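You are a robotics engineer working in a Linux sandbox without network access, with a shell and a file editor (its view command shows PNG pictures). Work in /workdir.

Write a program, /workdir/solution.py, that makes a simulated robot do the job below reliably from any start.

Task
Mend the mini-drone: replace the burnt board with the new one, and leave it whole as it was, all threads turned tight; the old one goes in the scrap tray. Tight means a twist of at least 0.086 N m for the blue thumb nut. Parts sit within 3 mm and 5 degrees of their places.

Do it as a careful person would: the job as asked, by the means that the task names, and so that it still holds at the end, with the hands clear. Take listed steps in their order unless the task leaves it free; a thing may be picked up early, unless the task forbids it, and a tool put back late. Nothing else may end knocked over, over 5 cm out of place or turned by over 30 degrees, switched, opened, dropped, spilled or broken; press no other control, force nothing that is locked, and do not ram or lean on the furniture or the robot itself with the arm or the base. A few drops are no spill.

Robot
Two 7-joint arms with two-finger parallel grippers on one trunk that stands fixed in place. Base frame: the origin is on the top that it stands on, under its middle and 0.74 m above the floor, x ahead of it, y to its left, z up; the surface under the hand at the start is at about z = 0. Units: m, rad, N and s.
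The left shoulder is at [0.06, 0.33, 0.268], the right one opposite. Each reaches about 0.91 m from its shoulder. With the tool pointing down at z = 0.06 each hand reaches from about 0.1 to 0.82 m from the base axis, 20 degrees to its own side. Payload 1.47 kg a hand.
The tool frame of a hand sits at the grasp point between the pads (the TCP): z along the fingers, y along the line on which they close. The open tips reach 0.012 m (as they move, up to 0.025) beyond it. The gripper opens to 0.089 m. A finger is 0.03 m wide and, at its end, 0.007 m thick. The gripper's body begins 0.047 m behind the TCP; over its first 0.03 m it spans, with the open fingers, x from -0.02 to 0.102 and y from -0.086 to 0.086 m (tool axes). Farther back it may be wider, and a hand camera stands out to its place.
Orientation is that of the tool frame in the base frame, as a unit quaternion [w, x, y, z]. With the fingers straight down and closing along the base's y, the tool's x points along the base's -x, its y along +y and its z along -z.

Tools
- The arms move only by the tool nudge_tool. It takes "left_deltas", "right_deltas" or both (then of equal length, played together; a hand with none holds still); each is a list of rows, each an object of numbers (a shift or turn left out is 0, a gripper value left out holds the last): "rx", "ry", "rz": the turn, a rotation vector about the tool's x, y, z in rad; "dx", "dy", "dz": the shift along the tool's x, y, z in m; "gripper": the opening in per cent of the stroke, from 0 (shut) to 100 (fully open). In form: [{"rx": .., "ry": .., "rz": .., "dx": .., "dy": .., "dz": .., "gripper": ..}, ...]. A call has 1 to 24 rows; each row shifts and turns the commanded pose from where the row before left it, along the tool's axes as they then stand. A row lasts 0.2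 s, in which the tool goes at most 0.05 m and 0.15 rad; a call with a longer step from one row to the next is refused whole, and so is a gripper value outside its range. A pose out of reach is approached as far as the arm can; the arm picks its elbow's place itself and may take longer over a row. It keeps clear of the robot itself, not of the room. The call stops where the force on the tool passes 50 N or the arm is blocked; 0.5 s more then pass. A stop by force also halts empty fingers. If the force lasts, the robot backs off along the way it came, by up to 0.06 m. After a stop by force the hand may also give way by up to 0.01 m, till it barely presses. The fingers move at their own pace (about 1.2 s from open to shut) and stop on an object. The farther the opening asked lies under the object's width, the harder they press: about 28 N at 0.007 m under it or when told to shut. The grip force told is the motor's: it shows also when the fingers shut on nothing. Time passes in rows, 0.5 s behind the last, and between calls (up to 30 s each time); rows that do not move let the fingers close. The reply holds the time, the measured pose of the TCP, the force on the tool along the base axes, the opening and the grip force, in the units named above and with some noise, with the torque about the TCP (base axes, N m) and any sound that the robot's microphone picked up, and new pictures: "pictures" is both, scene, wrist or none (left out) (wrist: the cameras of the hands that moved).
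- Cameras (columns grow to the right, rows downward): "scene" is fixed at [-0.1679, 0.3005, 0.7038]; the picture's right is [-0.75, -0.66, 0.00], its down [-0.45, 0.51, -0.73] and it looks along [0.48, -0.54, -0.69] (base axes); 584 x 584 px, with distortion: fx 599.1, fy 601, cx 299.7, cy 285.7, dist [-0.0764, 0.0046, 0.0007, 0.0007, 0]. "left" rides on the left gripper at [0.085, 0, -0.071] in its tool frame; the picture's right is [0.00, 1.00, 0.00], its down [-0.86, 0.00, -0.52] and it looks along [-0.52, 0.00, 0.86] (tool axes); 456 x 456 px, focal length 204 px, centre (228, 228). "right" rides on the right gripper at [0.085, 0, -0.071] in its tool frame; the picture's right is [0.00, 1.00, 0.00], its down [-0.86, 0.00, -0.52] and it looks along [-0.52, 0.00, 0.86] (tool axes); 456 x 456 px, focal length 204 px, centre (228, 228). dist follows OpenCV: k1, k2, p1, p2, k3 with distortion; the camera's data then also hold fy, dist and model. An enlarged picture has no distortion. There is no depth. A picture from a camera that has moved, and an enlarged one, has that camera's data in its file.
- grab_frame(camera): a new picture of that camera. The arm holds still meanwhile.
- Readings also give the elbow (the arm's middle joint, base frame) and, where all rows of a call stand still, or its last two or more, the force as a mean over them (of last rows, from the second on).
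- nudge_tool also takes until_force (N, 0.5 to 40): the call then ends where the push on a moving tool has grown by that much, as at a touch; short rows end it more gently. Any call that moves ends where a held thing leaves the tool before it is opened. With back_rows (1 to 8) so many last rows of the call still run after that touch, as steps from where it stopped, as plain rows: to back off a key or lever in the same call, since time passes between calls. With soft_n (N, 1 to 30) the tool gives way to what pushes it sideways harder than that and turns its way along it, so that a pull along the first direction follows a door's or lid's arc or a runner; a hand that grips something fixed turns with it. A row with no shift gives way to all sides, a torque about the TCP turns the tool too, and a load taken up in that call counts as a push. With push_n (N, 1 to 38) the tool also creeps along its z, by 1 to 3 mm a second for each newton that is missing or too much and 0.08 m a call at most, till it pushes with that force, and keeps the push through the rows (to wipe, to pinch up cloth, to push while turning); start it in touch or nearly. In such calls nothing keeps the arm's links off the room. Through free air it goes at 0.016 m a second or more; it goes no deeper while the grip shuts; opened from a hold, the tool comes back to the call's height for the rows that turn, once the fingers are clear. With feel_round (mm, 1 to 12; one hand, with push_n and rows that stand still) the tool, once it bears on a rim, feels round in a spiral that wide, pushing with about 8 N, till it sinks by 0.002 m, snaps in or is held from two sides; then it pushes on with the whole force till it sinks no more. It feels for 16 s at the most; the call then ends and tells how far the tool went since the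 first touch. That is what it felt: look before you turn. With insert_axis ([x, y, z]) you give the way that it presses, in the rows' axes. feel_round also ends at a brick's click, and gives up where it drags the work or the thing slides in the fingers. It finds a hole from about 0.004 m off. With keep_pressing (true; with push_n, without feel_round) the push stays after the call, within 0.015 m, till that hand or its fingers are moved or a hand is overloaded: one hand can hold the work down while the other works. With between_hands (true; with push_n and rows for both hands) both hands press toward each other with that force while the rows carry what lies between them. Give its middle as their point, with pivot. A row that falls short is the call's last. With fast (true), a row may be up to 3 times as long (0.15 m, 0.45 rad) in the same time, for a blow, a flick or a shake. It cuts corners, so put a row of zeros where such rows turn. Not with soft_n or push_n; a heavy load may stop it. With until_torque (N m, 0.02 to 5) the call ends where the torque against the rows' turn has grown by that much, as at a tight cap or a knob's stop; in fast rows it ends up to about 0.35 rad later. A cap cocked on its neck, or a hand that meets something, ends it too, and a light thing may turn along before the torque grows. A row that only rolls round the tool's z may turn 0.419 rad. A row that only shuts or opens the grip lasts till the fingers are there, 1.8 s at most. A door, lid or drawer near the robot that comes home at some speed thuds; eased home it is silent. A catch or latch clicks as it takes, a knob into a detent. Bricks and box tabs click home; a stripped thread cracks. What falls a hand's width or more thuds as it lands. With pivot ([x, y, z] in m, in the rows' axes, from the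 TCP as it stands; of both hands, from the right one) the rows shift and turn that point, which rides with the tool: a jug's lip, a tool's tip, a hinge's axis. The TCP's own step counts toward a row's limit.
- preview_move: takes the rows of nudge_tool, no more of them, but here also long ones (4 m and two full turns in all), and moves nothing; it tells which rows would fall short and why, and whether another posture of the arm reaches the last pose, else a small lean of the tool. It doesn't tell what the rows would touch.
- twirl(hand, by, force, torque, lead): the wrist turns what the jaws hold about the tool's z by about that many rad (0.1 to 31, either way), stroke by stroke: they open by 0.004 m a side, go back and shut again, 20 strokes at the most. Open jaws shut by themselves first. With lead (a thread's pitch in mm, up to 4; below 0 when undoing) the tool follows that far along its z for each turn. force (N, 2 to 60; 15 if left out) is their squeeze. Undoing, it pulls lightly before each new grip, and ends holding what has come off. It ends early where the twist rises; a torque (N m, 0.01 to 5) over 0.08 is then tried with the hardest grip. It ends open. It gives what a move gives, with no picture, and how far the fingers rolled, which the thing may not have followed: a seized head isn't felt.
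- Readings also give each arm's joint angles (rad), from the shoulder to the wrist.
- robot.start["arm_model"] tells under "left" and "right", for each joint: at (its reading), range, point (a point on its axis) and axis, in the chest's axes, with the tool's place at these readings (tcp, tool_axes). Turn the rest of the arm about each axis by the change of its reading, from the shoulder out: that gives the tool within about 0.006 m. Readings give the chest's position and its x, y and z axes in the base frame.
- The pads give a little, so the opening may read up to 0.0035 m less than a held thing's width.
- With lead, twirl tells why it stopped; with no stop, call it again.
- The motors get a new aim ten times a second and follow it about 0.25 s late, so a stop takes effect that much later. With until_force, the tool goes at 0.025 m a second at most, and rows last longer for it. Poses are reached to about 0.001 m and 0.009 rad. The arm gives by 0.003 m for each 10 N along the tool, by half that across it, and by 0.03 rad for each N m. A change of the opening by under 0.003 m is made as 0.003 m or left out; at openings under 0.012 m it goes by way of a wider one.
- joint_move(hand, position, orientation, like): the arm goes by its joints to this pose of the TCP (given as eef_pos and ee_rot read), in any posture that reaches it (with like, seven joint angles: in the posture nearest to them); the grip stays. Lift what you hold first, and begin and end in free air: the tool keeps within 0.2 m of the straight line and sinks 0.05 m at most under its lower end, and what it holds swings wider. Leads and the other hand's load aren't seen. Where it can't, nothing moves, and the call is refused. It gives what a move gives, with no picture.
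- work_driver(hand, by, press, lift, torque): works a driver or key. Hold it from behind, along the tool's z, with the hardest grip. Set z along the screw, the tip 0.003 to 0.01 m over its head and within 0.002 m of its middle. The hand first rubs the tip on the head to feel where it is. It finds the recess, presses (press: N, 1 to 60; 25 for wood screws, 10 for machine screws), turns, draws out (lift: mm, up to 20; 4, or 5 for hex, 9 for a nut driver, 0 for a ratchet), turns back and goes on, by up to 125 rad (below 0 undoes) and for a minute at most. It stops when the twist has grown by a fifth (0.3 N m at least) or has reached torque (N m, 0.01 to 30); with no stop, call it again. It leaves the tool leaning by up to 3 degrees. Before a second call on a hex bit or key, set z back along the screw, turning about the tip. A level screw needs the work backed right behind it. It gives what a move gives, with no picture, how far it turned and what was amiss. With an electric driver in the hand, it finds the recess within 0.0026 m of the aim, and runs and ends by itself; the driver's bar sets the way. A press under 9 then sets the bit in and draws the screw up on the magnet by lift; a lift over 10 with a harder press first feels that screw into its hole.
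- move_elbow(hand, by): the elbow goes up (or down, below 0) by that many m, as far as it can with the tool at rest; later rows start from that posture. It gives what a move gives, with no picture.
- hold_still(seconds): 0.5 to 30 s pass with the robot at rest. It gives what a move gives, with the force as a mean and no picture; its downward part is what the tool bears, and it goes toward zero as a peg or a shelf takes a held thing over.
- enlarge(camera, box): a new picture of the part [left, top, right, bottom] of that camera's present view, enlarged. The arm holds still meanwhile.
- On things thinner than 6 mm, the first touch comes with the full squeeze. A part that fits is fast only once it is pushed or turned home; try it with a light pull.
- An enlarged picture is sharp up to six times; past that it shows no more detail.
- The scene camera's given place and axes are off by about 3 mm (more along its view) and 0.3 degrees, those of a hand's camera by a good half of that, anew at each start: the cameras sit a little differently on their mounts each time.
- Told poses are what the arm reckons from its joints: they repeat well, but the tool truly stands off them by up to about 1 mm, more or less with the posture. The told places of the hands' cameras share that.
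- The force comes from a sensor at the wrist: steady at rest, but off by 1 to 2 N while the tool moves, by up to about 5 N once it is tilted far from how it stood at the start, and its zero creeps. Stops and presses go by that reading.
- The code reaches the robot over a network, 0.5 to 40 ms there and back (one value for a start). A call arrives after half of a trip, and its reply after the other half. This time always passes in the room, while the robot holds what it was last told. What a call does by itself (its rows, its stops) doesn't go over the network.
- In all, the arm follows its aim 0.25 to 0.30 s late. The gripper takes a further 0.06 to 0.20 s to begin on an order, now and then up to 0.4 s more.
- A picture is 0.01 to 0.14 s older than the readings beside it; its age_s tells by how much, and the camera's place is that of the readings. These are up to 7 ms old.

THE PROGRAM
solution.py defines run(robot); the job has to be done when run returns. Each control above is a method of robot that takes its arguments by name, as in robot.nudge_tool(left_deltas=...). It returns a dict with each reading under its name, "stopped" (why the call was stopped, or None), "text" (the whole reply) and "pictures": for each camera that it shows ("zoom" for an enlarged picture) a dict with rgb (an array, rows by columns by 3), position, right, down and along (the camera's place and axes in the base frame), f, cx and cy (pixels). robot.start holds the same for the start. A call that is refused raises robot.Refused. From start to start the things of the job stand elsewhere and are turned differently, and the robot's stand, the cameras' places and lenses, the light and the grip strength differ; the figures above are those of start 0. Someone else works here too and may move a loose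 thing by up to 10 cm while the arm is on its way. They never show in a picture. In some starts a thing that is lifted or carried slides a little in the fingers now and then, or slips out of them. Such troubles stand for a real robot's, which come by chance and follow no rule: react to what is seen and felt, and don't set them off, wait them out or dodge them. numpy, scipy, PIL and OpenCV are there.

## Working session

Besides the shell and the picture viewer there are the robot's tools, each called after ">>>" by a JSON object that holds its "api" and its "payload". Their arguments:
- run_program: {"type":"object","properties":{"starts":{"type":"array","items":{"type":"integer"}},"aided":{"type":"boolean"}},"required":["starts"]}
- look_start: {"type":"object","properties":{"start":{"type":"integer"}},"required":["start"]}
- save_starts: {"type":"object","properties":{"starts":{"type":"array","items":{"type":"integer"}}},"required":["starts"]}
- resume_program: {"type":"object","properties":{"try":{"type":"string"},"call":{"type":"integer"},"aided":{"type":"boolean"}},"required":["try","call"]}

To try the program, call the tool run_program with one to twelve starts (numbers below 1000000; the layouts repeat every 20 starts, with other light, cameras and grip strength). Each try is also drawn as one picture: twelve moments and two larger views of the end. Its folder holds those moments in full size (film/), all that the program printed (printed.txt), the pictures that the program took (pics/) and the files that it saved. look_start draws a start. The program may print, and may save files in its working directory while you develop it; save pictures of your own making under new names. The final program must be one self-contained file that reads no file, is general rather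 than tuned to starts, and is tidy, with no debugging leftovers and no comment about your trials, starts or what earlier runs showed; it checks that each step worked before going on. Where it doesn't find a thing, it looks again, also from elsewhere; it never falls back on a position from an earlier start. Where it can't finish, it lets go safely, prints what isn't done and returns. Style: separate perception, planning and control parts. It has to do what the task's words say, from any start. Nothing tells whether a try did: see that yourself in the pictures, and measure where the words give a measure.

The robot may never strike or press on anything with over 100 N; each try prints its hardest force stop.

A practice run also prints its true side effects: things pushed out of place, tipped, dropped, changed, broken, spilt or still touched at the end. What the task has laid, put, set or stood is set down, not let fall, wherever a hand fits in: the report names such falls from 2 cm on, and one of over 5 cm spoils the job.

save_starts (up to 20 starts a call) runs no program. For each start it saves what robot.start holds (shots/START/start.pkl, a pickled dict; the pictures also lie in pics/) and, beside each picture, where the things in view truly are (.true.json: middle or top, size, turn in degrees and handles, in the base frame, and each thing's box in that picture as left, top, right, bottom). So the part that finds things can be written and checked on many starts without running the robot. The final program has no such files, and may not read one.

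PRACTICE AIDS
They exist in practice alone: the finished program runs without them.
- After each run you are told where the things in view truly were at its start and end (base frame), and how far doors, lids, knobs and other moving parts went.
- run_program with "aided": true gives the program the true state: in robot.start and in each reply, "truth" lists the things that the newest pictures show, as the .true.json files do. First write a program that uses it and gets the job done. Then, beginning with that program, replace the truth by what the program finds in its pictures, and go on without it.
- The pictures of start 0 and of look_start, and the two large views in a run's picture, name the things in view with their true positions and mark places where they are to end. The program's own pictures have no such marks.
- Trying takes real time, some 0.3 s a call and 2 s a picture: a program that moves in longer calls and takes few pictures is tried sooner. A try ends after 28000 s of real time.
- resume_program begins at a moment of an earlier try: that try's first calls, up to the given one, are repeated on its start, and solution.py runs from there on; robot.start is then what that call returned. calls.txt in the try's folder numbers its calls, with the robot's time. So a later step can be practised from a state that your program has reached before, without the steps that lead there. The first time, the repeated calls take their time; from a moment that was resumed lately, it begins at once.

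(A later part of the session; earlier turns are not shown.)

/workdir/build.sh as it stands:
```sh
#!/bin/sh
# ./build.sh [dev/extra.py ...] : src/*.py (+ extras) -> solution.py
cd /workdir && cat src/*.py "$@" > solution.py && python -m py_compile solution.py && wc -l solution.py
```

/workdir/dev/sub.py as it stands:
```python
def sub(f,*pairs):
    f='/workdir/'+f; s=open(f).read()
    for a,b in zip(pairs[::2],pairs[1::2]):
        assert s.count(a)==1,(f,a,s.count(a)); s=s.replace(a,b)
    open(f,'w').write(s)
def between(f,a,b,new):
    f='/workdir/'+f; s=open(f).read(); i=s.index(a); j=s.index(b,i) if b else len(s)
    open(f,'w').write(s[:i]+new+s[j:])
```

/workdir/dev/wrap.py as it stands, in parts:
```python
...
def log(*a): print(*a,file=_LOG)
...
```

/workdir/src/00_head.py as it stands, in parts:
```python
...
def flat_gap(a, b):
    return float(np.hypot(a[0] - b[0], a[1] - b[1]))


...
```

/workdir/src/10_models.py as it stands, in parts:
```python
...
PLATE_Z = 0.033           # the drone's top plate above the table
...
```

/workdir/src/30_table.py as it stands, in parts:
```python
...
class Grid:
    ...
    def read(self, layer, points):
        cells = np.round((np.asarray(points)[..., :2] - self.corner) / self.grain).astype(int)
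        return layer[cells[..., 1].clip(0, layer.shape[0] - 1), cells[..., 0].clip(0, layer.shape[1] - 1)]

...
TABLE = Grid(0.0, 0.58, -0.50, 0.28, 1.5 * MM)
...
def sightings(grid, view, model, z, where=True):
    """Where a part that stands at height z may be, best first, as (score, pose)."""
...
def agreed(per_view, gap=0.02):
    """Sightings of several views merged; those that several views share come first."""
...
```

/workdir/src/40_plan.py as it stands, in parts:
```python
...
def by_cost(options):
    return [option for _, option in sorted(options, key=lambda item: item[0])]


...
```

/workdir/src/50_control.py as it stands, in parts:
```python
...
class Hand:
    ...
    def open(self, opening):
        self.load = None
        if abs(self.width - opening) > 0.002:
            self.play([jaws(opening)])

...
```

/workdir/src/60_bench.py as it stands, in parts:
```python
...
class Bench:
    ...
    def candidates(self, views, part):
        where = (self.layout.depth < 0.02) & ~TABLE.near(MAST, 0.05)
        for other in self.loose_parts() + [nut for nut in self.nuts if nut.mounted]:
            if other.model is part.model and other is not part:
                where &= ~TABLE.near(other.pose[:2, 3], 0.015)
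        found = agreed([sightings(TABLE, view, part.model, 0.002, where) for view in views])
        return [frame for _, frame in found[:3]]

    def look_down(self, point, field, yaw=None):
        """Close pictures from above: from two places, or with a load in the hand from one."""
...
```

View /workdir/view/a.png

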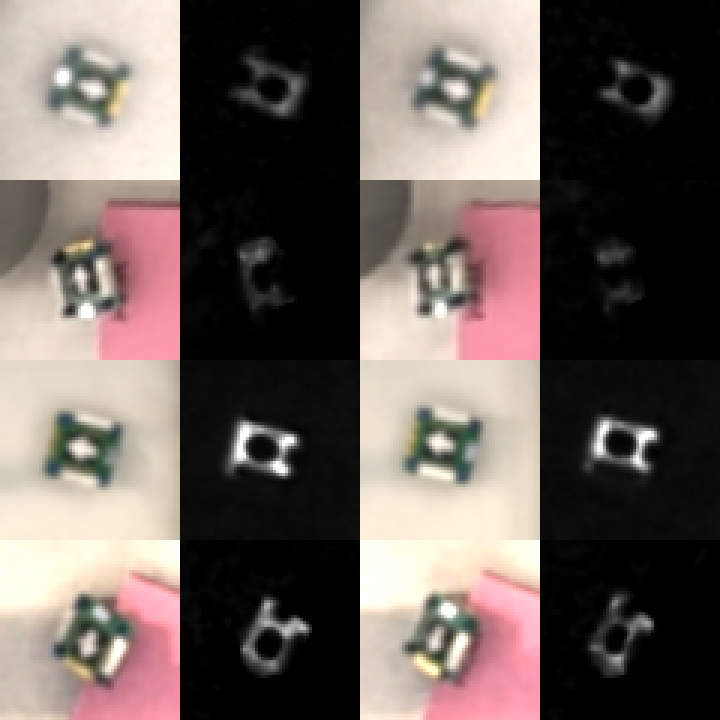

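```bash
cd /workdir && cat > dev/ed.py <<'EOF'
exec(open('dev/sub.py').read())
sub('src/60_bench.py','''        found = agreed([sightings(TABLE, view, part.model, 0.002, where) for view in views])
        return [frame for _, frame in found[:3]]
''','''        found = agreed([sightings(TABLE, view, part.model, 0.002, where) for view in views])
        on_drone = TABLE.read(self.layout.heights, [frame[:3, 3] for _, frame in found] or np.zeros((0, 3))) == PLATE_Z
        return by_cost([(-score * (0.4 if doubt else 1), frame) for (score, frame), doubt in zip(found, on_drone)])[:3]
''')
sub('src/60_bench.py','''        on_drone = TABLE.read(self.layout.heights, [frame[:3, 3] for _, frame in found] or np.zeros((0, 3))) == PLATE_Z
        return by_cost([(-score * (0.4 if doubt else 1), frame) for (score, frame), doubt in zip(found, on_drone)])[:3]
''','''        return by_cost([(-score * (0.4 if flat_gap(frame[:2, 3], self.drone[:2, 3]) < 0.1 else 1), frame)
                        for score, frame in found])[:3]
''')
EOF
python dev/ed.py && ./build.sh dev/wrap.py
```

```text
1614 solution.py
```

>>> {"api": "run_program", "payload": {"starts": [0,4,6,7], "aided": true}}

```text
start 0: the program ran to its end; ended at 840 s after 542 calls; force stops 1, the hardest at 60 N; side effects: none; picture: runs/016_start0/film.png
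truly, at the start (base frame, m): ducted frame middle [0.204, -0.113, 0.03], turned -78.0 degrees; new board middle [0.353, -0.087, 0.005], turned 112.0 degrees; drone canopy middle [0.205, -0.113, 0.043], turned -78.0 degrees; blue thumb nut middle [0.174, -0.119, 0.059], turned -78.0 degrees; blue thumb nut middle [0.235, -0.106, 0.059], turned -78.0 degrees; burnt board middle [0.205, -0.113, 0.038], turned -78.0 degrees; scrap tray top [0.23, -0.3, 0.004], turned -93.0 degrees; scrap tray middle [0.23, -0.3, 0.011], turned -93.0 degrees; mini-drone leaflet middle [0.525, -0.149, 0.133], turned -94.0 degrees; lithium cell middle [0.381, 0.193, 0.041], turned -90.0 degrees; lithium cell middle [0.329, 0.193, 0.041], turned -90.0 degrees; lithium cell middle [0.381, 0.245, 0.041], turned -90.0 degrees; spares pad middle [0.23, 0.06, 0.004], turned -86.0 degrees; lithium cell middle [0.329, 0.245, 0.041], turned -90.0 degrees; cell stand middle [0.355, 0.245, 0.009], turned -90.0 degrees; lithium cell middle [0.381, 0.297, 0.041], turned -90.0 degrees
truly, at the end (base frame, m): ducted frame middle [0.203, -0.114, 0.03], turned -75.0 degrees; new board middle [0.204, -0.113, 0.038], turned -75.0 degrees; drone canopy middle [0.204, -0.114, 0.043], turned -75.0 degrees; blue thumb nut middle [0.174, -0.135, 0.061], turned 34.0 degrees; blue thumb nut middle [0.335, -0.226, 0.006], turned -33.0 degrees; burnt board middle [0.23, -0.3, 0.009], turned -93.0 degrees; scrap tray top [0.23, -0.3, 0.004], turned -93.0 degrees; scrap tray middle [0.23, -0.3, 0.011], turned -93.0 degrees; spares pad middle [0.23, 0.06, 0.004], turned -86.0 degrees; brass thumb nut middle [0.187, 0.21, 0.012], turned 90.0 degrees; red socket cap middle [0.243, 0.21, 0.014], turned -90.0 degrees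; lithium cell middle [0.329, 0.193, 0.041], turned -90.0 degrees; small parts board middle [0.215, 0.245, 0.01], turned -90.0 degrees; lithium cell middle [0.381, 0.193, 0.041], turned -90.0 degrees; lithium cell middle [0.329, 0.245, 0.041], turned -90.0 degrees
done: look over the table
done: take off the first nut
done: take off the second nut
done: take off the canopy
done: scrap the burnt board
done: put on the new board
done: put on the canopy
put on the first nut: the first nut doesn't sit in its place
put on the first nut: the arm didn't get through: stopped in row 20 (left hand): the force on the tool passed its limit at 60 N (the readings are from after the stop); the commanded pose is now the measured one
put on the first nut: the first nut isn't in view
put on the first nut: the first nut isn't in view
put on the first nut: the first nut isn't in view
put on the first nut: the first nut isn't in view
put on the first nut: the first nut isn't in view
put on the first nut: the first nut isn't in view
not done: put on the first nut, put on the second nut, tighten the first nut, tighten the second nut, inspect the drone
calls 542 wall 1730

start 4: the program ran to its end; ended at 626 s after 507 calls; force stops 0; side effects: none; picture: runs/016_start4/film.png
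truly, at the start (base frame, m): ducted frame middle [0.188, -0.147, 0.03], turned -90.0 degrees; new board middle [0.074, 0.039, 0.011], turned -17.0 degrees; drone canopy middle [0.189, -0.147, 0.043], turned -90.0 degrees; blue thumb nut middle [0.158, -0.147, 0.059], turned -90.0 degrees; blue thumb nut middle [0.22, -0.147, 0.059], turned -90.0 degrees; burnt board middle [0.189, -0.147, 0.038], turned -90.0 degrees; scrap tray top [0.18, -0.35, 0.004], turned -93.0 degrees; mini-drone leaflet middle [0.461, -0.208, 0.133], turned -93.0 degrees; lithium cell middle [0.331, 0.143, 0.041], turned -90.0 degrees; lithium cell middle [0.279, 0.143, 0.041], turned -90.0 degrees; lithium cell middle [0.331, 0.195, 0.041], turned -90.0 degrees; scrap tray middle [0.18, -0.35, 0.011], turned -93.0 degrees; lithium cell middle [0.279, 0.195, 0.041], turned -90.0 degrees; cell stand middle [0.305, 0.195, 0.009], turned -90.0 degrees; spares pad middle [0.121, 0.048, 0.004], turned -89.0 degrees; red socket cap middle [0.193, 0.16, 0.014], turned -90.0 degrees
truly, at the end (base frame, m): ducted frame middle [0.186, -0.147, 0.03], turned -87.0 degrees; new board middle [0.074, 0.039, 0.011], turned -17.0 degrees; drone canopy middle [0.332, 0.053, 0.01], turned -177.0 degrees; blue thumb nut middle [0.261, 0.01, 0.006], turned -44.0 degrees; blue thumb nut middle [0.279, -0.295, 0.006], turned -85.0 degrees; burnt board middle [0.199, -0.35, 0.009], turned -93.0 degrees; scrap tray top [0.18, -0.35, 0.004], turned -93.0 degrees; spares pad middle [0.121, 0.048, 0.004], turned -89.0 degrees; lithium cell middle [0.279, 0.143, 0.041], turned -90.0 degrees; red socket cap middle [0.193, 0.16, 0.014], turned -90.0 degrees; brass thumb nut middle [0.137, 0.16, 0.012], turned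 90.0 degrees; lithium cell middle [0.279, 0.195, 0.041], turned -90.0 degrees; lithium cell middle [0.331, 0.143, 0.041], turned -90.0 degrees; small parts board middle [0.165, 0.195, 0.01], turned -90.0 degrees; purple fuse middle [0.193, 0.23, 0.024], turned -90.0 degrees; brass thumb nut middle [0.137, 0.23, 0.012], turned 90.0 degrees
done: look over the table
done: take off the first nut
done: take off the second nut
done: take off the canopy
scrap the burnt board: the arm didn't get through: out of reach
done: scrap the burnt board
put on the new board: the new board is out of reach
put on the new board: the new board is out of reach
put on the new board: the new board is out of reach
put on the new board: the new board is out of reach
put on the new board: the new board is out of reach
put on the new board: the new board is out of reach
put on the new board: the new board is out of reach
put on the new board: the new board is out of reach
not done: put on the new board, put on the canopy, put on the first nut, put on the second nut, tighten the first nut, tighten the second nut, inspect the drone
calls 507 wall 1514

start 6: the program ran to its end; ended at 897 s after 537 calls; force stops 2, the hardest at 50 N; side effects: none; picture: runs/016_start6/film.png
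truly, at the start (base frame, m): ducted frame middle [0.236, -0.102, 0.03], turned -89.0 degrees; new board middle [0.374, -0.105, 0.005], turned 124.0 degrees; drone canopy middle [0.237, -0.102, 0.043], turned -89.0 degrees; blue thumb nut middle [0.206, -0.103, 0.059], turned -89.0 degrees; blue thumb nut middle [0.268, -0.102, 0.059], turned -89.0 degrees; burnt board middle [0.237, -0.102, 0.038], turned -89.0 degrees; scrap tray top [0.23, -0.3, 0.004], turned -93.0 degrees; mini-drone leaflet middle [0.548, -0.091, 0.133], turned -86.0 degrees; lithium cell middle [0.381, 0.193, 0.041], turned -90.0 degrees; scrap tray middle [0.23, -0.3, 0.011], turned -93.0 degrees; lithium cell middle [0.329, 0.193, 0.041], turned -90.0 degrees; spares pad middle [0.23, 0.06, 0.004], turned -86.0 degrees; cell stand middle [0.355, 0.245, 0.009], turned -90.0 degrees; red socket cap middle [0.243, 0.21, 0.014], turned -90.0 degrees; small parts board middle [0.215, 0.245, 0.01], turned -90.0 degrees
truly, at the end (base frame, m): ducted frame middle [0.233, -0.08, 0.03], turned -69.0 degrees; new board middle [0.234, -0.08, 0.038], turned -69.0 degrees; drone canopy middle [0.234, -0.08, 0.043], turned -69.0 degrees; blue thumb nut middle [0.205, -0.091, 0.059], turned -18.0 degrees; blue thumb nut middle [0.263, -0.069, 0.059], turned 29.0 degrees; burnt board middle [0.23, -0.3, 0.009], turned 87.0 degrees; scrap tray top [0.23, -0.3, 0.004], turned -93.0 degrees; spares pad middle [0.229, 0.067, 0.004], turned -82.0 degrees; mini-drone leaflet middle [0.548, -0.091, 0.133], turned -86.0 degrees; scrap tray middle [0.23, -0.3, 0.011], turned -93.0 degrees; lithium cell middle [0.329, 0.193, 0.041], turned -90.0 degrees; lithium cell middle [0.381, 0.193, 0.041], turned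 -90.0 degrees; red socket cap middle [0.243, 0.21, 0.014], turned -90.0 degrees; brass thumb nut middle [0.187, 0.21, 0.012], turned 90.0 degrees; lithium cell middle [0.329, 0.245, 0.041], turned -90.0 degrees; lithium cell middle [0.381, 0.245, 0.041], turned -90.0 degrees
done: look over the table
done: take off the first nut
done: take off the second nut
done: take off the canopy
done: scrap the burnt board
put on the new board: the new board stopped 11.1 mm above its seat
done: put on the new board
put on the canopy: the canopy stopped 27.9 mm above its seat
done: put on the canopy
done: put on the first nut
put on the second nut: the fingers missed the second nut
done: put on the second nut
done: tighten the first nut
done: tighten the second nut
done: inspect the drone
calls 537 wall 2439

start 7: the program ran to its end; ended at 360 s after 315 calls; force stops 0; side effects: none; picture: runs/016_start7/film.png
truly, at the start (base frame, m): ducted frame middle [0.267, -0.113, 0.03], turned -101.0 degrees; new board middle [0.399, 0.062, 0.005], turned 116.0 degrees; drone canopy middle [0.268, -0.113, 0.043], turned -101.0 degrees; blue thumb nut middle [0.237, -0.107, 0.059], turned -101.0 degrees; blue thumb nut middle [0.298, -0.119, 0.059], turned -101.0 degrees; burnt board middle [0.268, -0.113, 0.038], turned -101.0 degrees; scrap tray top [0.28, -0.3, 0.004], turned -93.0 degrees; mini-drone leaflet middle [0.568, -0.152, 0.133], turned -82.0 degrees; lithium cell middle [0.431, 0.193, 0.041], turned -90.0 degrees; scrap tray middle [0.28, -0.3, 0.011], turned -93.0 degrees; lithium cell middle [0.379, 0.193, 0.041], turned -90.0 degrees; spares pad middle [0.28, 0.06, 0.004], turned -86.0 degrees; lithium cell middle [0.431, 0.245, 0.041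], turned -90.0 degrees; lithium cell middle [0.379, 0.245, 0.041], turned -90.0 degrees; cell stand middle [0.405, 0.245, 0.009], turned -90.0 degrees; red socket cap middle [0.293, 0.21, 0.014], turned -90.0 degrees
truly, at the end (base frame, m): ducted frame middle [0.267, -0.113, 0.03], turned -99.0 degrees; new board middle [0.399, 0.062, 0.005], turned 116.0 degrees; drone canopy middle [0.269, -0.113, 0.043], turned -99.0 degrees; blue thumb nut middle [0.188, 0.04, 0.006], turned -99.0 degrees; blue thumb nut middle [0.393, -0.229, 0.006], turned 0.0 degrees; burnt board middle [0.268, -0.113, 0.038], turned -99.0 degrees; scrap tray top [0.28, -0.3, 0.004], turned -93.0 degrees; spares pad middle [0.28, 0.06, 0.004], turned -86.0 degrees; scrap tray middle [0.28, -0.3, 0.011], turned -93.0 degrees; mini-drone leaflet middle [0.568, -0.152, 0.133], turned -82.0 degrees; lithium cell middle [0.379, 0.193, 0.041], turned -90.0 degrees; red socket cap middle [0.293, 0.21, 0.014], turned -90.0 degrees; brass thumb nut middle [0.237, 0.21, 0.012], turned 90.0 degrees; lithium cell middle [0.431, 0.193, 0.041], turned -90.0 degrees; lithium cell middle [0.379, 0.245, 0.041], turned -90.0 degrees; small parts board middle [0.265, 0.245, 0.01], turned -90.0 degrees
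done: look over the table
done: take off the first nut
take off the second nut: the second nut slipped out of the fingers
done: take off the second nut
take off the canopy: the free place is out of reach
take off the canopy: the free place is out of reach
take off the canopy: the free place is out of reach
take off the canopy: the free place is out of reach
take off the canopy: the free place is out of reach
take off the canopy: the free place is out of reach
take off the canopy: the free place is out of reach
take off the canopy: the free place is out of reach
not done: take off the canopy, scrap the burnt board, put on the new board, put on the canopy, put on the first nut, put on the second nut, tighten the first nut, tighten the second nut, inspect the drone
calls 315 wall 1112
```

```bash
cd /workdir && n=$(grep -n 'done: put on the canopy' runs/016_start0/log.txt | cut -d: -f1); tail -n +$n runs/016_start0/log.txt | grep -v 'truth \(ducted\|new\|burnt\|drone\)' | head -75 | cut -c1-210
```

```text
##### done: put on the canopy
279 preview 3 ok
280 nudge 9   t=456.5 [0.2851, -0.0261, 0.1156] q7 1.267 w 0.058 F [0.18, -0.3, -0.02] T [0.05, 0.02, -0.01] 
281 enlarge {'camera': 'left', 'box': [185, 99, 265, 179]}
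      truth blue thumb nut [0.343, -0.01, 0.006] -73.0 0 [0.0, 0.012]
      truth blue thumb nut [0.335, -0.226, 0.006] -33.0 0 [0.0, 0.012]
282 nudge 7   t=458.5 [0.3436, -0.0093, 0.1156] q7 1.187 w 0.058 F [0.12, -0.08, 0.0] T [0.02, -0.01, 0.01] 
283 enlarge {'camera': 'left', 'box': [189, 169, 265, 245]}
      truth blue thumb nut [0.343, -0.01, 0.006] -73.0 0 [0.0, 0.012]
      truth blue thumb nut [0.335, -0.226, 0.006] -33.0 0 [0.0, 0.012]
    fit thumb nut 1 from [343.0 -9.1 0.0] y-143.9 t0.0 to [343.2 -9.3 0.0] y-147.1 t0.0 0.42 
    fit thumb nut 2 from [343.2 -9.3 0.0] y-147.1 t0.0 to [343.0 -9.4 -0.4] y-127.9 t0.0 0.68 
    fit thumb nut 2 from [343.9 -9.1 6.0] y-147.1 t0.0 to [343.6 -9.2 1.0] y-102.7 t0.0 0.65 
    fit thumb nut 2 from [342.4 -9.5 -6.0] y-147.1 t0.0 to [342.6 -9.5 -1.2] y-133.7 t0.0 0.66 
284 preview 6 ok
285 nudge 1 [29]  t=459.9 [0.3436, -0.0093, 0.1155] q7 1.187 w 0.026 F [-0.13, -0.13, 0.03] T [0.04, -0.01, 0.0] 
286 nudge 19   t=464.3 [0.3433, -0.0104, 0.0828] q7 -0.473 w 0.026 F [0.16, -0.24, -0.06] T [0.04, 0.01, 0.0] 
287 enlarge {'camera': 'left', 'box': [188, 186, 264, 262]}
      truth blue thumb nut [0.343, -0.01, 0.006] -73.0 0 [0.0, 0.012]
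      truth blue thumb nut [0.335, -0.226, 0.006] -33.0 0 [0.0, 0.012]
    fit thumb nut 1 from [343.0 -9.4 0.0] y-127.9 t0.0 to [343.3 -9.4 -0.0] y-127.9 t0.0 0.9 
288 nudge 7   t=466.3 [0.3436, -0.0089, 0.041] q7 -0.401 w 0.026 F [0.16, -0.25, -0.1] T [0.03, 0.0, 0.0] 
289 nudge 5   t=467.9 [0.3436, -0.009, 0.041] q7 -0.401 w 0.026 F [-0.01, -0.14, 0.07] T [0.02, 0.03, 0.0] 
290 nudge 5   t=469.4 [0.3433, -0.0099, 0.0409] q7 -0.4 w 0.026 F [0.03, -0.25, 0.11] T [0.03, 0.01, 0.0] 
291 nudge 9  {'until_force': 3.0} t=471.8 [0.3437, -0.0101, 0.0271] q7 -0.375 w 0.026 F [0.0, -0.3, 0.1] T [0.07, 0.0, -0.01] 
    held_as [-0.6364 -0.     27.103 ] -0.2
292 nudge 1 [0]  t=472.9 [0.3437, -0.0101, 0.0271] q7 -0.375 w 0.0156 F [0.08, -0.28, 0.26] T [0.07, -0.01, 0.0] 
293 enlarge {'camera': 'left', 'box': [188, 232, 264, 308]}
      truth blue thumb nut [0.344, -0.01, 0.006] -72.0 0 [0.0, 0.012]
      truth blue thumb nut [0.335, -0.226, 0.006] -33.0 0 [0.0, 0.012]
    fit thumb nut 1 from [343.5 -9.4 -0.0] y97.1 t0.2 to [343.7 -9.3 -0.0] y86.5 t0.2 0.62 
    check_grip (0.0, array([-0.6364, -0.    , 27.103 ]), np.float64(-0.2))
294 nudge 6   t=474.7 [0.3431, -0.0099, 0.0677] q7 -0.449 w 0.0156 F [0.0, -0.3, -0.2] T [0.06, 0.0, -0.01] 
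295 enlarge {'camera': 'left', 'box': [188, 233, 264, 309]}
      truth blue thumb nut [0.343, -0.01, 0.047] -72.0 0 [0.041, 0.053]
      truth blue thumb nut [0.335, -0.226, 0.006] -33.0 0 [0.0, 0.012]
    fit thumb nut 1 from [343.1 -9.1 40.6] y86.5 t0.2 to [342.9 -9.2 40.6] y83.9 t0.2 0.6 
    check_grip (0.2, array([-0.6364, -0.    , 27.103 ]), np.float64(-0.2))
296 preview 3 ok
297 nudge 15   t=478.3 [0.1891, -0.0542, 0.1519] q7 -0.182 w 0.0156 F [-0.12, -0.32, 0.07] T [0.04, 0.02, 0.0] 
298 enlarge {'camera': 'left', 'box': [147, 60, 306, 219]}
      truth blue thumb nut [0.189, -0.054, 0.131] -64.0 1 [0.125, 0.138]
      truth blue thumb nut [0.335, -0.226, 0.006] -33.0 0 [0.0, 0.012]
    fit canopy 1 from [203.1 -111.9 32.6] y-165.2 t0.0 to [203.6 -113.2 32.6] y-165.2 t0.0 0.72 
    fit canopy 1 from [203.6 -113.2 32.6] y-165.2 t0.0 to [203.5 -113.1 32.3] y-165.2 t0.0 0.72 
    fit canopy 1 from [203.8 -113.9 38.6] y-165.2 t0.0 to [203.5 -113.2 32.4] y-165.2 t0.0 0.72 
    fit canopy 1 from [203.4 -112.5 26.6] y-165.2 t0.0 to [203.5 -113.1 32.1] y-165.2 t0.0 0.68 
    fit canopy 1 from [203.5 -113.1 33.0] y-165.2 t0.0 to [203.6 -113.3 33.0] y-165.2 t0.0 0.64 
299 nudge 10   t=481.0 [0.1733, -0.1226, 0.1001] q7 0.175 w 0.0156 F [0.12, -0.44, -0.13] T [0.06, -0.01, 0.0] 
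300 enlarge {'camera': 'left', 'box': [188, 233, 264, 309]}
      truth blue thumb nut [0.173, -0.122, 0.08] -64.0 0 [0.074, 0.086]
      truth blue thumb nut [0.335, -0.226, 0.006] -33.0 0 [0.0, 0.012]
    fit thumb nut 1 from [173.4 -121.7 73.0] y93.4 t0.3 to [172.8 -120.9 73.0] y89.8 t0.3 0.51 
    check_grip (0.72, array([-1.5909,  0.3699, 27.1057]), np.float64(-0.2))
301 nudge 6   t=482.8 [0.1744, -0.1226, 0.0911] q7 0.197 w 0.0156 F [0.09, -0.28, 0.05] T [0.05, 0.0, 0.0] 
302 nudge 11  {'until_force': 3.0} t=484.3 [0.175, -0.123, 0.0869] q7 0.206 w 0.0156 F [0.1, -0.2, 0.5] T [0.05, 0.01, 0.0] stopped in row 5 (left hand): the force on the tool changed by as much as was asked; t
    lower 6.8
303 nudge 1 [29]  t=485.4 [0.175, -0.123, 0.0868] q7 0.206 w 0.0257 F [-0.01, -0.26, 0.18] T [0.06, -0.02, 0.0] 
304 nudge 4   t=486.8 [0.1749, -0.1229, 0.1268] q7 0.133 w 0.0257 F [-0.1, -0.4, 0.0] T [0.06, -0.01, -0.01] 
305 preview 4 ok
306 nudge 9   t=489.2 [0.1585, -0.063, 0.1687] q7 -0.129 w 0.0257 F [-0.16, -0.02, -0.01] T [0.05, 0.01, -0.01] 
307 enlarge {'camera': 'left', 'box': [171, 85, 280, 194]}
      truth blue thumb nut [0.174, -0.135, 0.061] 34.0 90 [0.051, 0.071]
      truth blue thumb nut [0.335, -0.226, 0.006] -33.0 0 [0.0, 0.012]
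308 nudge 7   t=491.2 [0.174, -0.121, 0.1694] q7 0.051 w 0.0257 F [0.16, -0.5, 0.02] T [0.04, 0.01, 0.0] 
309 enlarge {'camera': 'left', 'box': [181, 160, 273, 252]}
      truth blue thumb nut [0.174, -0.135, 0.061] 34.0 90 [0.051, 0.071]
      truth blue thumb nut [0.335, -0.226, 0.006] -33.0 0 [0.0, 0.012]
    fit thumb nut 1 from [173.6 -135.8 59.8] y100.9 t0.0 to [175.2 -137.2 59.8] y100.9 t0.0 0.37 
    fit thumb nut 2 from [175.2 -137.2 59.8] y100.9 t0.0 to [175.4 -137.1 59.8] y93.5 t0.0 0.27 
    fit thumb nut 2 from [175.4 -137.4 65.8] y100.9 t0.0 to [175.7 -137.5 65.0] y111.1 t0.0 0.28 
    fit thumb nut 2 from [175.0 -137.0 53.8] y100.9 t0.0 to [174.9 -136.7 54.5] y90.2 t0.0 0.32 
    seat_error [inf inf inf]
##### put on the first nut: the first nut doesn't sit in its place
310 nudge 1 [38]  t=492.4 [0.174, -0.121, 0.1694] q7 0.051 w 0.0337 F [-0.02, -0.25, 0.06] T [0.04, 0.01, 0.0] 
```

```bash
cd /workdir && n=$(grep -n 'done: scrap' runs/016_start6/log.txt | cut -d: -f1); tail -n +$n runs/016_start6/log.txt | grep -v 'truth \(burnt\|blue\|drone\)\|preview' | awk '/^ +truth/{k=$0; if(seen[$2]==k) next; seen[$2]=k} {print}' | head -90 | cut -c1-190
```

```text
##### done: scrap the burnt board
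209 nudge 1 [100]  t=354.1 [0.2806, -0.3029, 0.1414] q7 1.66 w 0.0888 F [0.02, 0.11, -0.07] T [-0.03, 0.0, -0.01] stops so far: 2, the hardest at 50 N
210 nudge 16   t=357.9 [0.3007, -0.0491, 0.3294] q7 0.318 w 0.0888 F [-0.06, 0.19, -0.22] T [-0.01, -0.01, -0.02] stops so far: 2, the hardest at 50 N
211 grab_frame {'camera': 'left'}
      truth ducted frame [0.231, -0.089, 0.03] -63.0 0 [0.0, 0.061]
      truth new board [0.374, -0.105, 0.005] 124.0 0 [0.0, 0.009]
212 nudge 16   t=361.7 [0.3304, -0.08, 0.3296] q7 1.728 w 0.0888 F [-0.08, -0.13, -0.03] T [0.0, 0.0, -0.02] stops so far: 2, the hardest at 50 N
213 grab_frame {'camera': 'left'}
    survey ('[229.5 -86.0 33.0] y-150.0 t0.0', '[226.2 -302.1 12.0] y86.4 t0.0', '[227.7 64.5 8.0] y95.7 t0.0')
    candidates ['[372.0 -104.0 2.0] y30.0 t0.0', '[220.5 -71.0 2.0] y180.0 t0.0', '[235.5 -98.0 2.0] y60.0 t0.0']
215 nudge 12   t=369.6 [0.3113, -0.1047, 0.1174] q7 1.85 w 0.0888 F [0.25, -0.01, -0.34] T [-0.04, 0.05, -0.01] stops so far: 2, the hardest at 50 N
216 enlarge {'camera': 'left', 'box': [174, 87, 276, 189]}
217 nudge 7   t=371.6 [0.3719, -0.1043, 0.1166] q7 1.71 w 0.0888 F [0.07, -0.03, -0.1] T [0.01, -0.01, -0.02] stops so far: 2, the hardest at 50 N
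218 enlarge {'camera': 'left', 'box': [184, 164, 269, 249]}
    fit board 1 from [373.6 -104.2 2.0] y30.0 t0.0 to [373.3 -104.4 2.0] y34.2 t0.0 0.84 
    fit board 2 from [373.3 -104.4 2.0] y34.2 t0.0 to [373.2 -104.3 0.3] y34.2 t0.3 0.95 
220 nudge 1 [52]  t=373.5 [0.372, -0.1043, 0.1166] q7 1.71 w 0.046 F [0.06, 0.0, -0.07] T [0.01, 0.02, -0.01] stops so far: 2, the hardest at 50 N
221 nudge 24   t=378.9 [0.3737, -0.1047, 0.0814] q7 -0.827 w 0.046 F [0.26, -0.22, -0.34] T [0.03, 0.01, -0.01] stops so far: 2, the hardest at 50 N
222 nudge 1   t=379.6 [0.3738, -0.1047, 0.0815] q7 -0.827 w 0.046 F [0.17, -0.15, -0.12] T [0.0, 0.04, -0.01] stops so far: 2, the hardest at 50 N
223 enlarge {'camera': 'left', 'box': [189, 185, 266, 262]}
    fit board 1 from [373.2 -104.3 0.0] y34.2 t0.0 to [373.5 -104.3 0.0] y34.1 t0.0 0.88 
224 nudge 7   t=381.6 [0.3734, -0.1043, 0.0378] q7 -0.826 w 0.046 F [0.17, -0.06, -0.15] T [-0.01, 0.05, -0.01] stops so far: 2, the hardest at 50 N
225 nudge 8  {'until_force': 3.0} t=383.8 [0.3734, -0.1042, 0.0267] q7 -0.826 w 0.046 F [0.3, -0.2, -0.1] T [0.02, 0.06, 0.0] stops so far: 2, the hardest at 50 N
    held_as [ 0.1797  0.     26.6989] -0.4
226 nudge 1 [0]  t=385.2 [0.3733, -0.1042, 0.0267] q7 -0.826 w 0.0345 F [0.31, -0.16, 0.07] T [-0.02, 0.05, 0.0] stops so far: 2, the hardest at 50 N
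227 enlarge {'camera': 'left', 'box': [173, 217, 279, 323]}
      truth new board [0.373, -0.104, 0.005] 124.0 0 [0.0, 0.009]
    fit board 1 from [373.4 -104.2 0.0] y34.2 t0.1 to [373.7 -103.8 -0.0] y34.1 t0.4 0.69 
    check_grip (0.0, array([ 0.1797,  0.    , 26.6989]), np.float64(-0.4))
228 nudge 6   t=387.0 [0.3736, -0.1039, 0.067] q7 -0.824 w 0.0345 F [0.1, 0.0, -0.3] T [-0.01, 0.02, -0.02] stops so far: 2, the hardest at 50 N
229 enlarge {'camera': 'left', 'box': [174, 217, 280, 323]}
      truth new board [0.374, -0.104, 0.045] 124.0 0 [0.04, 0.05]
    fit board 1 from [374.0 -103.5 40.3] y34.1 t0.4 to [373.7 -103.7 40.5] y34.1 t0.3 0.76 
    check_grip (0.13, array([ 0.1797,  0.    , 26.6989]), np.float64(-0.4))
231 nudge 24   t=392.4 [0.1868, -0.1157, 0.1561] q7 2.485 w 0.0345 F [0.2, -0.1, -0.2] T [0.0, 0.04, -0.02] stops so far: 2, the hardest at 50 N
232 nudge 6   t=394.2 [0.1771, -0.1161, 0.157] q7 2.639 w 0.0345 F [0.09, -0.15, -0.27] T [0.02, 0.03, -0.02] stops so far: 2, the hardest at 50 N
233 enlarge {'camera': 'left', 'box': [147, 60, 305, 218]}
      truth new board [0.177, -0.116, 0.135] -60.0 0 [0.131, 0.14]
    fit plate 1 from [231.7 -88.6 33.0] y-156.0 t0.0 to [232.0 -88.5 33.0] y-153.4 t0.0 0.98 
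    fit plate 1 from [232.0 -88.5 33.0] y-153.4 t0.0 to [232.0 -88.5 32.9] y-153.5 t0.0 0.99 
    fit plate 1 from [232.0 -88.5 33.0] y-153.5 t0.0 to [232.0 -88.5 33.0] y-153.4 t0.0 1.0 
234 nudge 10   t=398.0 [0.2323, -0.0882, 0.0865] q7 2.487 w 0.0345 F [0.19, -0.27, -0.38] T [0.0, 0.02, -0.01] stops so far: 2, the hardest at 50 N
235 enlarge {'camera': 'left', 'box': [174, 217, 280, 323]}
      truth new board [0.232, -0.088, 0.064] -63.0 0 [0.06, 0.069]
    fit board 1 from [231.8 -88.5 59.8] y-153.6 t0.5 to [231.4 -88.0 59.8] y-153.6 t0.5 0.7 
    check_grip (0.69, array([ 0.0965, -0.6709, 26.6235]), np.float64(-0.5))
236 nudge 6   t=399.9 [0.2322, -0.0889, 0.0764] q7 2.494 w 0.0345 F [0.0, -0.14, -0.24] T [0.0, 0.01, -0.01] stops so far: 2, the hardest at 50 N
237 nudge 5   t=401.4 [0.2322, -0.089, 0.0763] q7 2.498 w 0.0345 F [-0.14, 0.09, -0.07] T [-0.04, -0.02, -0.01] stops so far: 2, the hardest at 50 N
238 nudge 5   t=403.0 [0.233, -0.0896, 0.0764] q7 2.492 w 0.0345 F [0.0, -0.11, -0.35] T [0.01, 0.0, -0.01] stops so far: 2, the hardest at 50 N
239 nudge 15  {'until_force': 3.0} t=404.7 [0.2333, -0.0895, 0.0707] q7 2.492 w 0.0345 F [0.0, 0.1, -0.1] T [-0.03, 0.01, -0.01] stops so far: 2, the hardest at 50 N | stopped in row 6 (left
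    lower 11.08
240 nudge 5   t=406.3 [0.2335, -0.089, 0.0969] q7 2.482 w 0.0345 F [0.1, -0.2, -0.2] T [0.01, 0.02, -0.02] stops so far: 2, the hardest at 50 N
##### put on the new board: the new board stopped 11.1 mm above its seat
241 nudge 5   t=407.8 [0.2334, -0.0893, 0.1355] q7 2.47 w 0.0345 F [-0.1, 0.1, -0.1] T [-0.03, 0.0, -0.02] stops so far: 2, the hardest at 50 N
242 enlarge {'camera': 'left', 'box': [173, 217, 279, 323]}
      truth ducted frame [0.232, -0.09, 0.03] -63.0 0 [0.0, 0.061]
      truth new board [0.233, -0.089, 0.11] -64.0 0 [0.105, 0.115]
    fit board 1 from [232.7 -89.2 108.8] y-153.6 t0.3 to [232.8 -89.2 105.4] y-153.7 t0.2 0.75 
    check_grip (2.47, array([ 0.2228, -0.6084, 30.0128]), np.float64(-0.6))
244 nudge 9   t=410.3 [0.1785, -0.1147, 0.1568] q7 2.578 w 0.0345 F [-0.22, -0.1, -0.16] T [-0.01, -0.02, -0.02] stops so far: 2, the hardest at 50 N
245 enlarge {'camera': 'left', 'box': [147, 61, 305, 219]}
      truth new board [0.178, -0.115, 0.131] -64.0 0 [0.127, 0.136]
    fit plate 1 from [232.4 -89.3 33.0] y-150.0 t0.0 to [232.3 -89.0 33.0] y-153.5 t0.0 0.98 
    fit plate 1 from [232.3 -89.0 33.0] y-153.5 t0.0 to [232.2 -89.0 32.8] y-153.5 t0.0 0.97 
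    fit plate 1 from [232.2 -89.0 33.0] y-153.5 t0.0 to [232.3 -89.0 33.0] y-153.5 t0.0 0.98 
246 nudge 10   t=414.1 [0.2325, -0.0886, 0.0893] q7 2.487 w 0.0345 F [0.22, 0.0, -0.28] T [-0.04, 0.04, -0.01] stops so far: 2, the hardest at 50 N
247 enlarge {'camera': 'left', 'box': [174, 214, 278, 318]}
      truth new board [0.232, -0.089, 0.064] -63.0 0 [0.059, 0.068]
    fit board 1 from [231.8 -88.3 59.2] y-153.6 t0.3 to [231.5 -88.4 59.1] y-153.6 t0.5 0.71 
    check_grip (0.14, array([ 0.2228, -0.6084, 30.0128]), np.float64(-0.6))
248 nudge 6   t=415.9 [0.2329, -0.0908, 0.0798] q7 2.489 w 0.0345 F [-0.08, -0.21, -0.13] T [0.0, -0.02, -0.01] stops so far: 2, the hardest at 50 N
249 nudge 5   t=417.5 [0.2327, -0.0893, 0.0799] q7 2.484 w 0.0345 F [0.0, 0.05, -0.02] T [-0.01, 0.02, -0.01] stops so far: 2, the hardest at 50 N
250 nudge 5   t=419.0 [0.2322, -0.0895, 0.0799] q7 2.489 w 0.0345 F [-0.01, 0.01, -0.13] T [0.0, -0.01, -0.02] stops so far: 2, the hardest at 50 N
251 nudge 15  {'until_force': 3.0} t=422.3 [0.2326, -0.0897, 0.0635] q7 2.491 w 0.0345 F [-0.1, 0.2, 0.5] T [-0.04, 0.02, -0.02] stops so far: 2, the hardest at 50 N | stopped in row 14 (lef
    lower 0.49
252 nudge 1 [52]  t=423.5 [0.2326, -0.0898, 0.0634] q7 2.491 w 0.0465 F [0.07, 0.18, 0.12] T [-0.05, 0.02, -0.02] stops so far: 2, the hardest at 50 N
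253 nudge 4   t=424.8 [0.2326, -0.0892, 0.1033] q7 2.477 w 0.0465 F [0.3, -0.1, -0.4] T [-0.01, 0.04, -0.02] stops so far: 2, the hardest at 50 N
255 nudge 9   t=427.2 [0.1781, -0.1157, 0.1472] q7 2.587 w 0.0465 F [-0.09, -0.03, -0.19] T [-0.01, 0.01, -0.02] stops so far: 2, the hardest at 50 N
256 enlarge {'camera': 'left', 'box': [172, 85, 281, 194]}
      truth new board [0.233, -0.09, 0.038] -63.0 0 [0.033, 0.042]
257 nudge 7   t=429.2 [0.2327, -0.089, 0.1478] q7 2.471 w 0.0465 F [0.14, 0.07, -0.28] T [0.0, 0.0, -0.02] stops so far: 2, the hardest at 50 N
258 enlarge {'camera': 'left', 'box': [180, 161, 271, 252]}
    fit board 1 from [232.1 -89.8 33.5] y-150.0 t0.0 to [232.2 -89.7 33.5] y-153.5 t0.0 0.91 
    fit board 2 from [232.2 -89.7 33.5] y-153.5 t0.0 to [232.1 -89.6 33.3] y-153.6 t0.6 0.9 
    fit plate 2 from [232.3 -89.0 33.0] y-153.5 t0.0 to [231.7 -89.3 32.2] y-153.5 t0.0 0.85 
    seat_error [0.4514 1.0727 0.101 ]
##### done: put on the new board
260 nudge 13   t=432.9 [0.2944, -0.3343, 0.1189] q7 2.019 w 0.0465 F [0.19, 0.09, -0.19] T [-0.03, 0.03, 0.0] stops so far: 2, the hardest at 50 N
261 enlarge {'camera': 'left', 'box': [145, 56, 309, 220]}
262 nudge 8   t=435.1 [0.3501, -0.3072, 0.1199] q7 1.953 w 0.0465 F [0.23, 0.12, -0.35] T [-0.03, 0.04, 0.0] stops so far: 2, the hardest at 50 N
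```

```bash
cd /workdir && cat > dev/lg2.sh <<'EOF'
#!/bin/sh
# lg2.sh RUN FROMCALL NLINES [regex of truth names to keep] : compact log
awk -v a="$2" '$1==a{p=1} p' runs/$1/log.txt | sed 's/stops so far: [0-9]*, the hardest at [0-9]* N//; s/; the commanded pose is now the measured one//; s/ T \[[^]]*\]//; s/np.float64//' | grep -v ' preview [0-9]* ok' | awk -v keep="${4:-NONE}" '/^ +truth/{ if($0 !~ keep) next; if(seen[$0]++) next } {print}' | head -$3 | cut -c1-${5:-170}
EOF
chmod +x dev/lg2.sh; grep -n 'passed its limit\|blocked' runs/016_start6/log.txt | cut -c1-250; n=$(grep -m1 'passed its limit\|blocked' runs/016_start6/log.txt | cut -d' ' -f1); dev/lg2.sh 016_start6 $((n-6)) 30 'ducted'
```

```text
122:34 nudge 9   t=50.4 [0.2031, -0.101, 0.078] q7 -3.049 w 0.026 F [0.2, -0.1, 1.0] T [-0.01, -0.03, -0.01] stops so far: 1, the hardest at 50 N | stopped in row 9 (left hand): the force on the tool passed its limit at 50 N (the readings are from af
124:36 nudge 15   t=53.1 [0.2032, -0.1007, 0.0781] q7 -2.416 w 0.0161 F [0.0, 0.0, 0.9] T [0.0, -0.06, -0.04] stops so far: 2, the hardest at 50 N | stopped in row 5 (left hand): the force on the tool passed its limit at 50 N (the readings are from a
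28 nudge 7   t=42.2 [0.2055, -0.1016, 0.094] q7 -0.225 w 0.026 F [-0.02, -0.17, 0.05] 
29 nudge 5   t=43.7 [0.2061, -0.1024, 0.0944] q7 -0.225 w 0.026 F [0.01, -0.03, 0.2] 
30 nudge 5   t=45.3 [0.2062, -0.1024, 0.0944] q7 -0.229 w 0.026 F [-0.03, -0.14, -0.04] 
31 nudge 10  {'until_force': 3.0} t=47.8 [0.2059, -0.1018, 0.08] q7 -0.204 w 0.026 F [-0.1, 0.0, 0.0] 
32 preview 24 fall short: row 18, 19, 20, 21, 22, 23, 24 (row 18: the arm would meet the robot's body; short by 0.0 m and 0.279 rad; another posture of the arm reac
33 preview 24 fall short: row 16, 17, 18, 19, 20, 21, 22, 23, 24 (row 16: joint 7 at its end (1 is at the shoulder); short by 0.0 m and 0.227 rad; another posture o
    roll_room [-3.84, 3.36]
34 nudge 9   t=50.4 [0.2031, -0.101, 0.078] q7 -3.049 w 0.026 F [0.2, -0.1, 1.0]  | stopped in row 9 (left hand): the force on the tool passed its limit at 50 N (the read
35 nudge 1 [0]  t=51.8 [0.2033, -0.1011, 0.0783] q7 -3.049 w 0.0161 F [0.57, 0.09, 0.88] 
36 nudge 15   t=53.1 [0.2032, -0.1007, 0.0781] q7 -2.416 w 0.0161 F [0.0, 0.0, 0.9]  | stopped in row 5 (left hand): the force on the tool passed its limit at 50 N (the r
37 nudge 1   t=53.9 [0.2032, -0.1007, 0.0781] q7 -2.416 w 0.0161 F [0.0, 0.5, 0.4] 
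    stroke (True, 0.07)
38 nudge 15 [29]  t=56.7 [0.2041, -0.1012, 0.0782] q7 -3.061 w 0.0255 F [0.4, -0.2, 0.2] left hand out of reach, approached as far as the arm can: row 5 (row 5: joint 7 a
39 nudge 1 [0]  t=58.1 [0.2042, -0.1012, 0.0784] q7 -3.061 w 0.0161 F [0.71, -0.46, 0.57] 
40 nudge 15   t=61.6 [0.2039, -0.1017, 0.0786] q7 2.534 w 0.0161 F [0.5, 2.0, 7.0] 
41 nudge 1   t=62.4 [0.2039, -0.1017, 0.0786] q7 2.534 w 0.0161 F [0.4, -0.2, 0.8] 
    stroke (False, 0.69)
42 nudge 15 [29]  t=66.5 [0.2044, -0.1011, 0.0791] q7 -3.063 w 0.0255 F [0.1, 0.0, 0.2] 
43 nudge 1 [0]  t=67.7 [0.2045, -0.1011, 0.0792] q7 -3.063 w 0.0161 F [0.13, 0.05, 0.19] 
44 nudge 15   t=71.3 [0.2041, -0.1016, 0.0792] q7 2.539 w 0.0161 F [1.6, 0.4, 5.9] 
45 nudge 1   t=72.0 [0.2041, -0.1016, 0.0792] q7 2.538 w 0.0161 F [0.4, -0.2, 0.7] 
    stroke (False, 1.32)
46 nudge 15 [29]  t=76.0 [0.204, -0.1008, 0.0795] q7 -3.061 w 0.0255 F [0.3, -0.4, 0.1] 
47 nudge 1 [0]  t=77.2 [0.2041, -0.1007, 0.0795] q7 -3.06 w 0.0152 F [0.08, -0.2, 0.12] 
48 nudge 15   t=80.7 [0.2048, -0.1014, 0.0798] q7 2.538 w 0.0152 F [1.4, 0.3, 6.8] 
49 nudge 1   t=81.5 [0.2038, -0.1009, 0.0798] q7 2.536 w 0.0152 F [0.3, -0.3, 0.7] 
    stroke (False, 1.94)
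50 nudge 15 [29]  t=85.4 [0.2039, -0.101, 0.0803] q7 -3.063 w 0.0255 F [0.2, 0.2, 0.3] 
51 nudge 1 [0]  t=86.6 [0.2039, -0.1009, 0.0804] q7 -3.061 w 0.0161 F [-0.09, 0.15, 0.38] 
52 nudge 15   t=90.2 [0.2048, -0.1017, 0.0808] q7 2.538 w 0.0156 F [1.0, 1.1, 6.3] 
```

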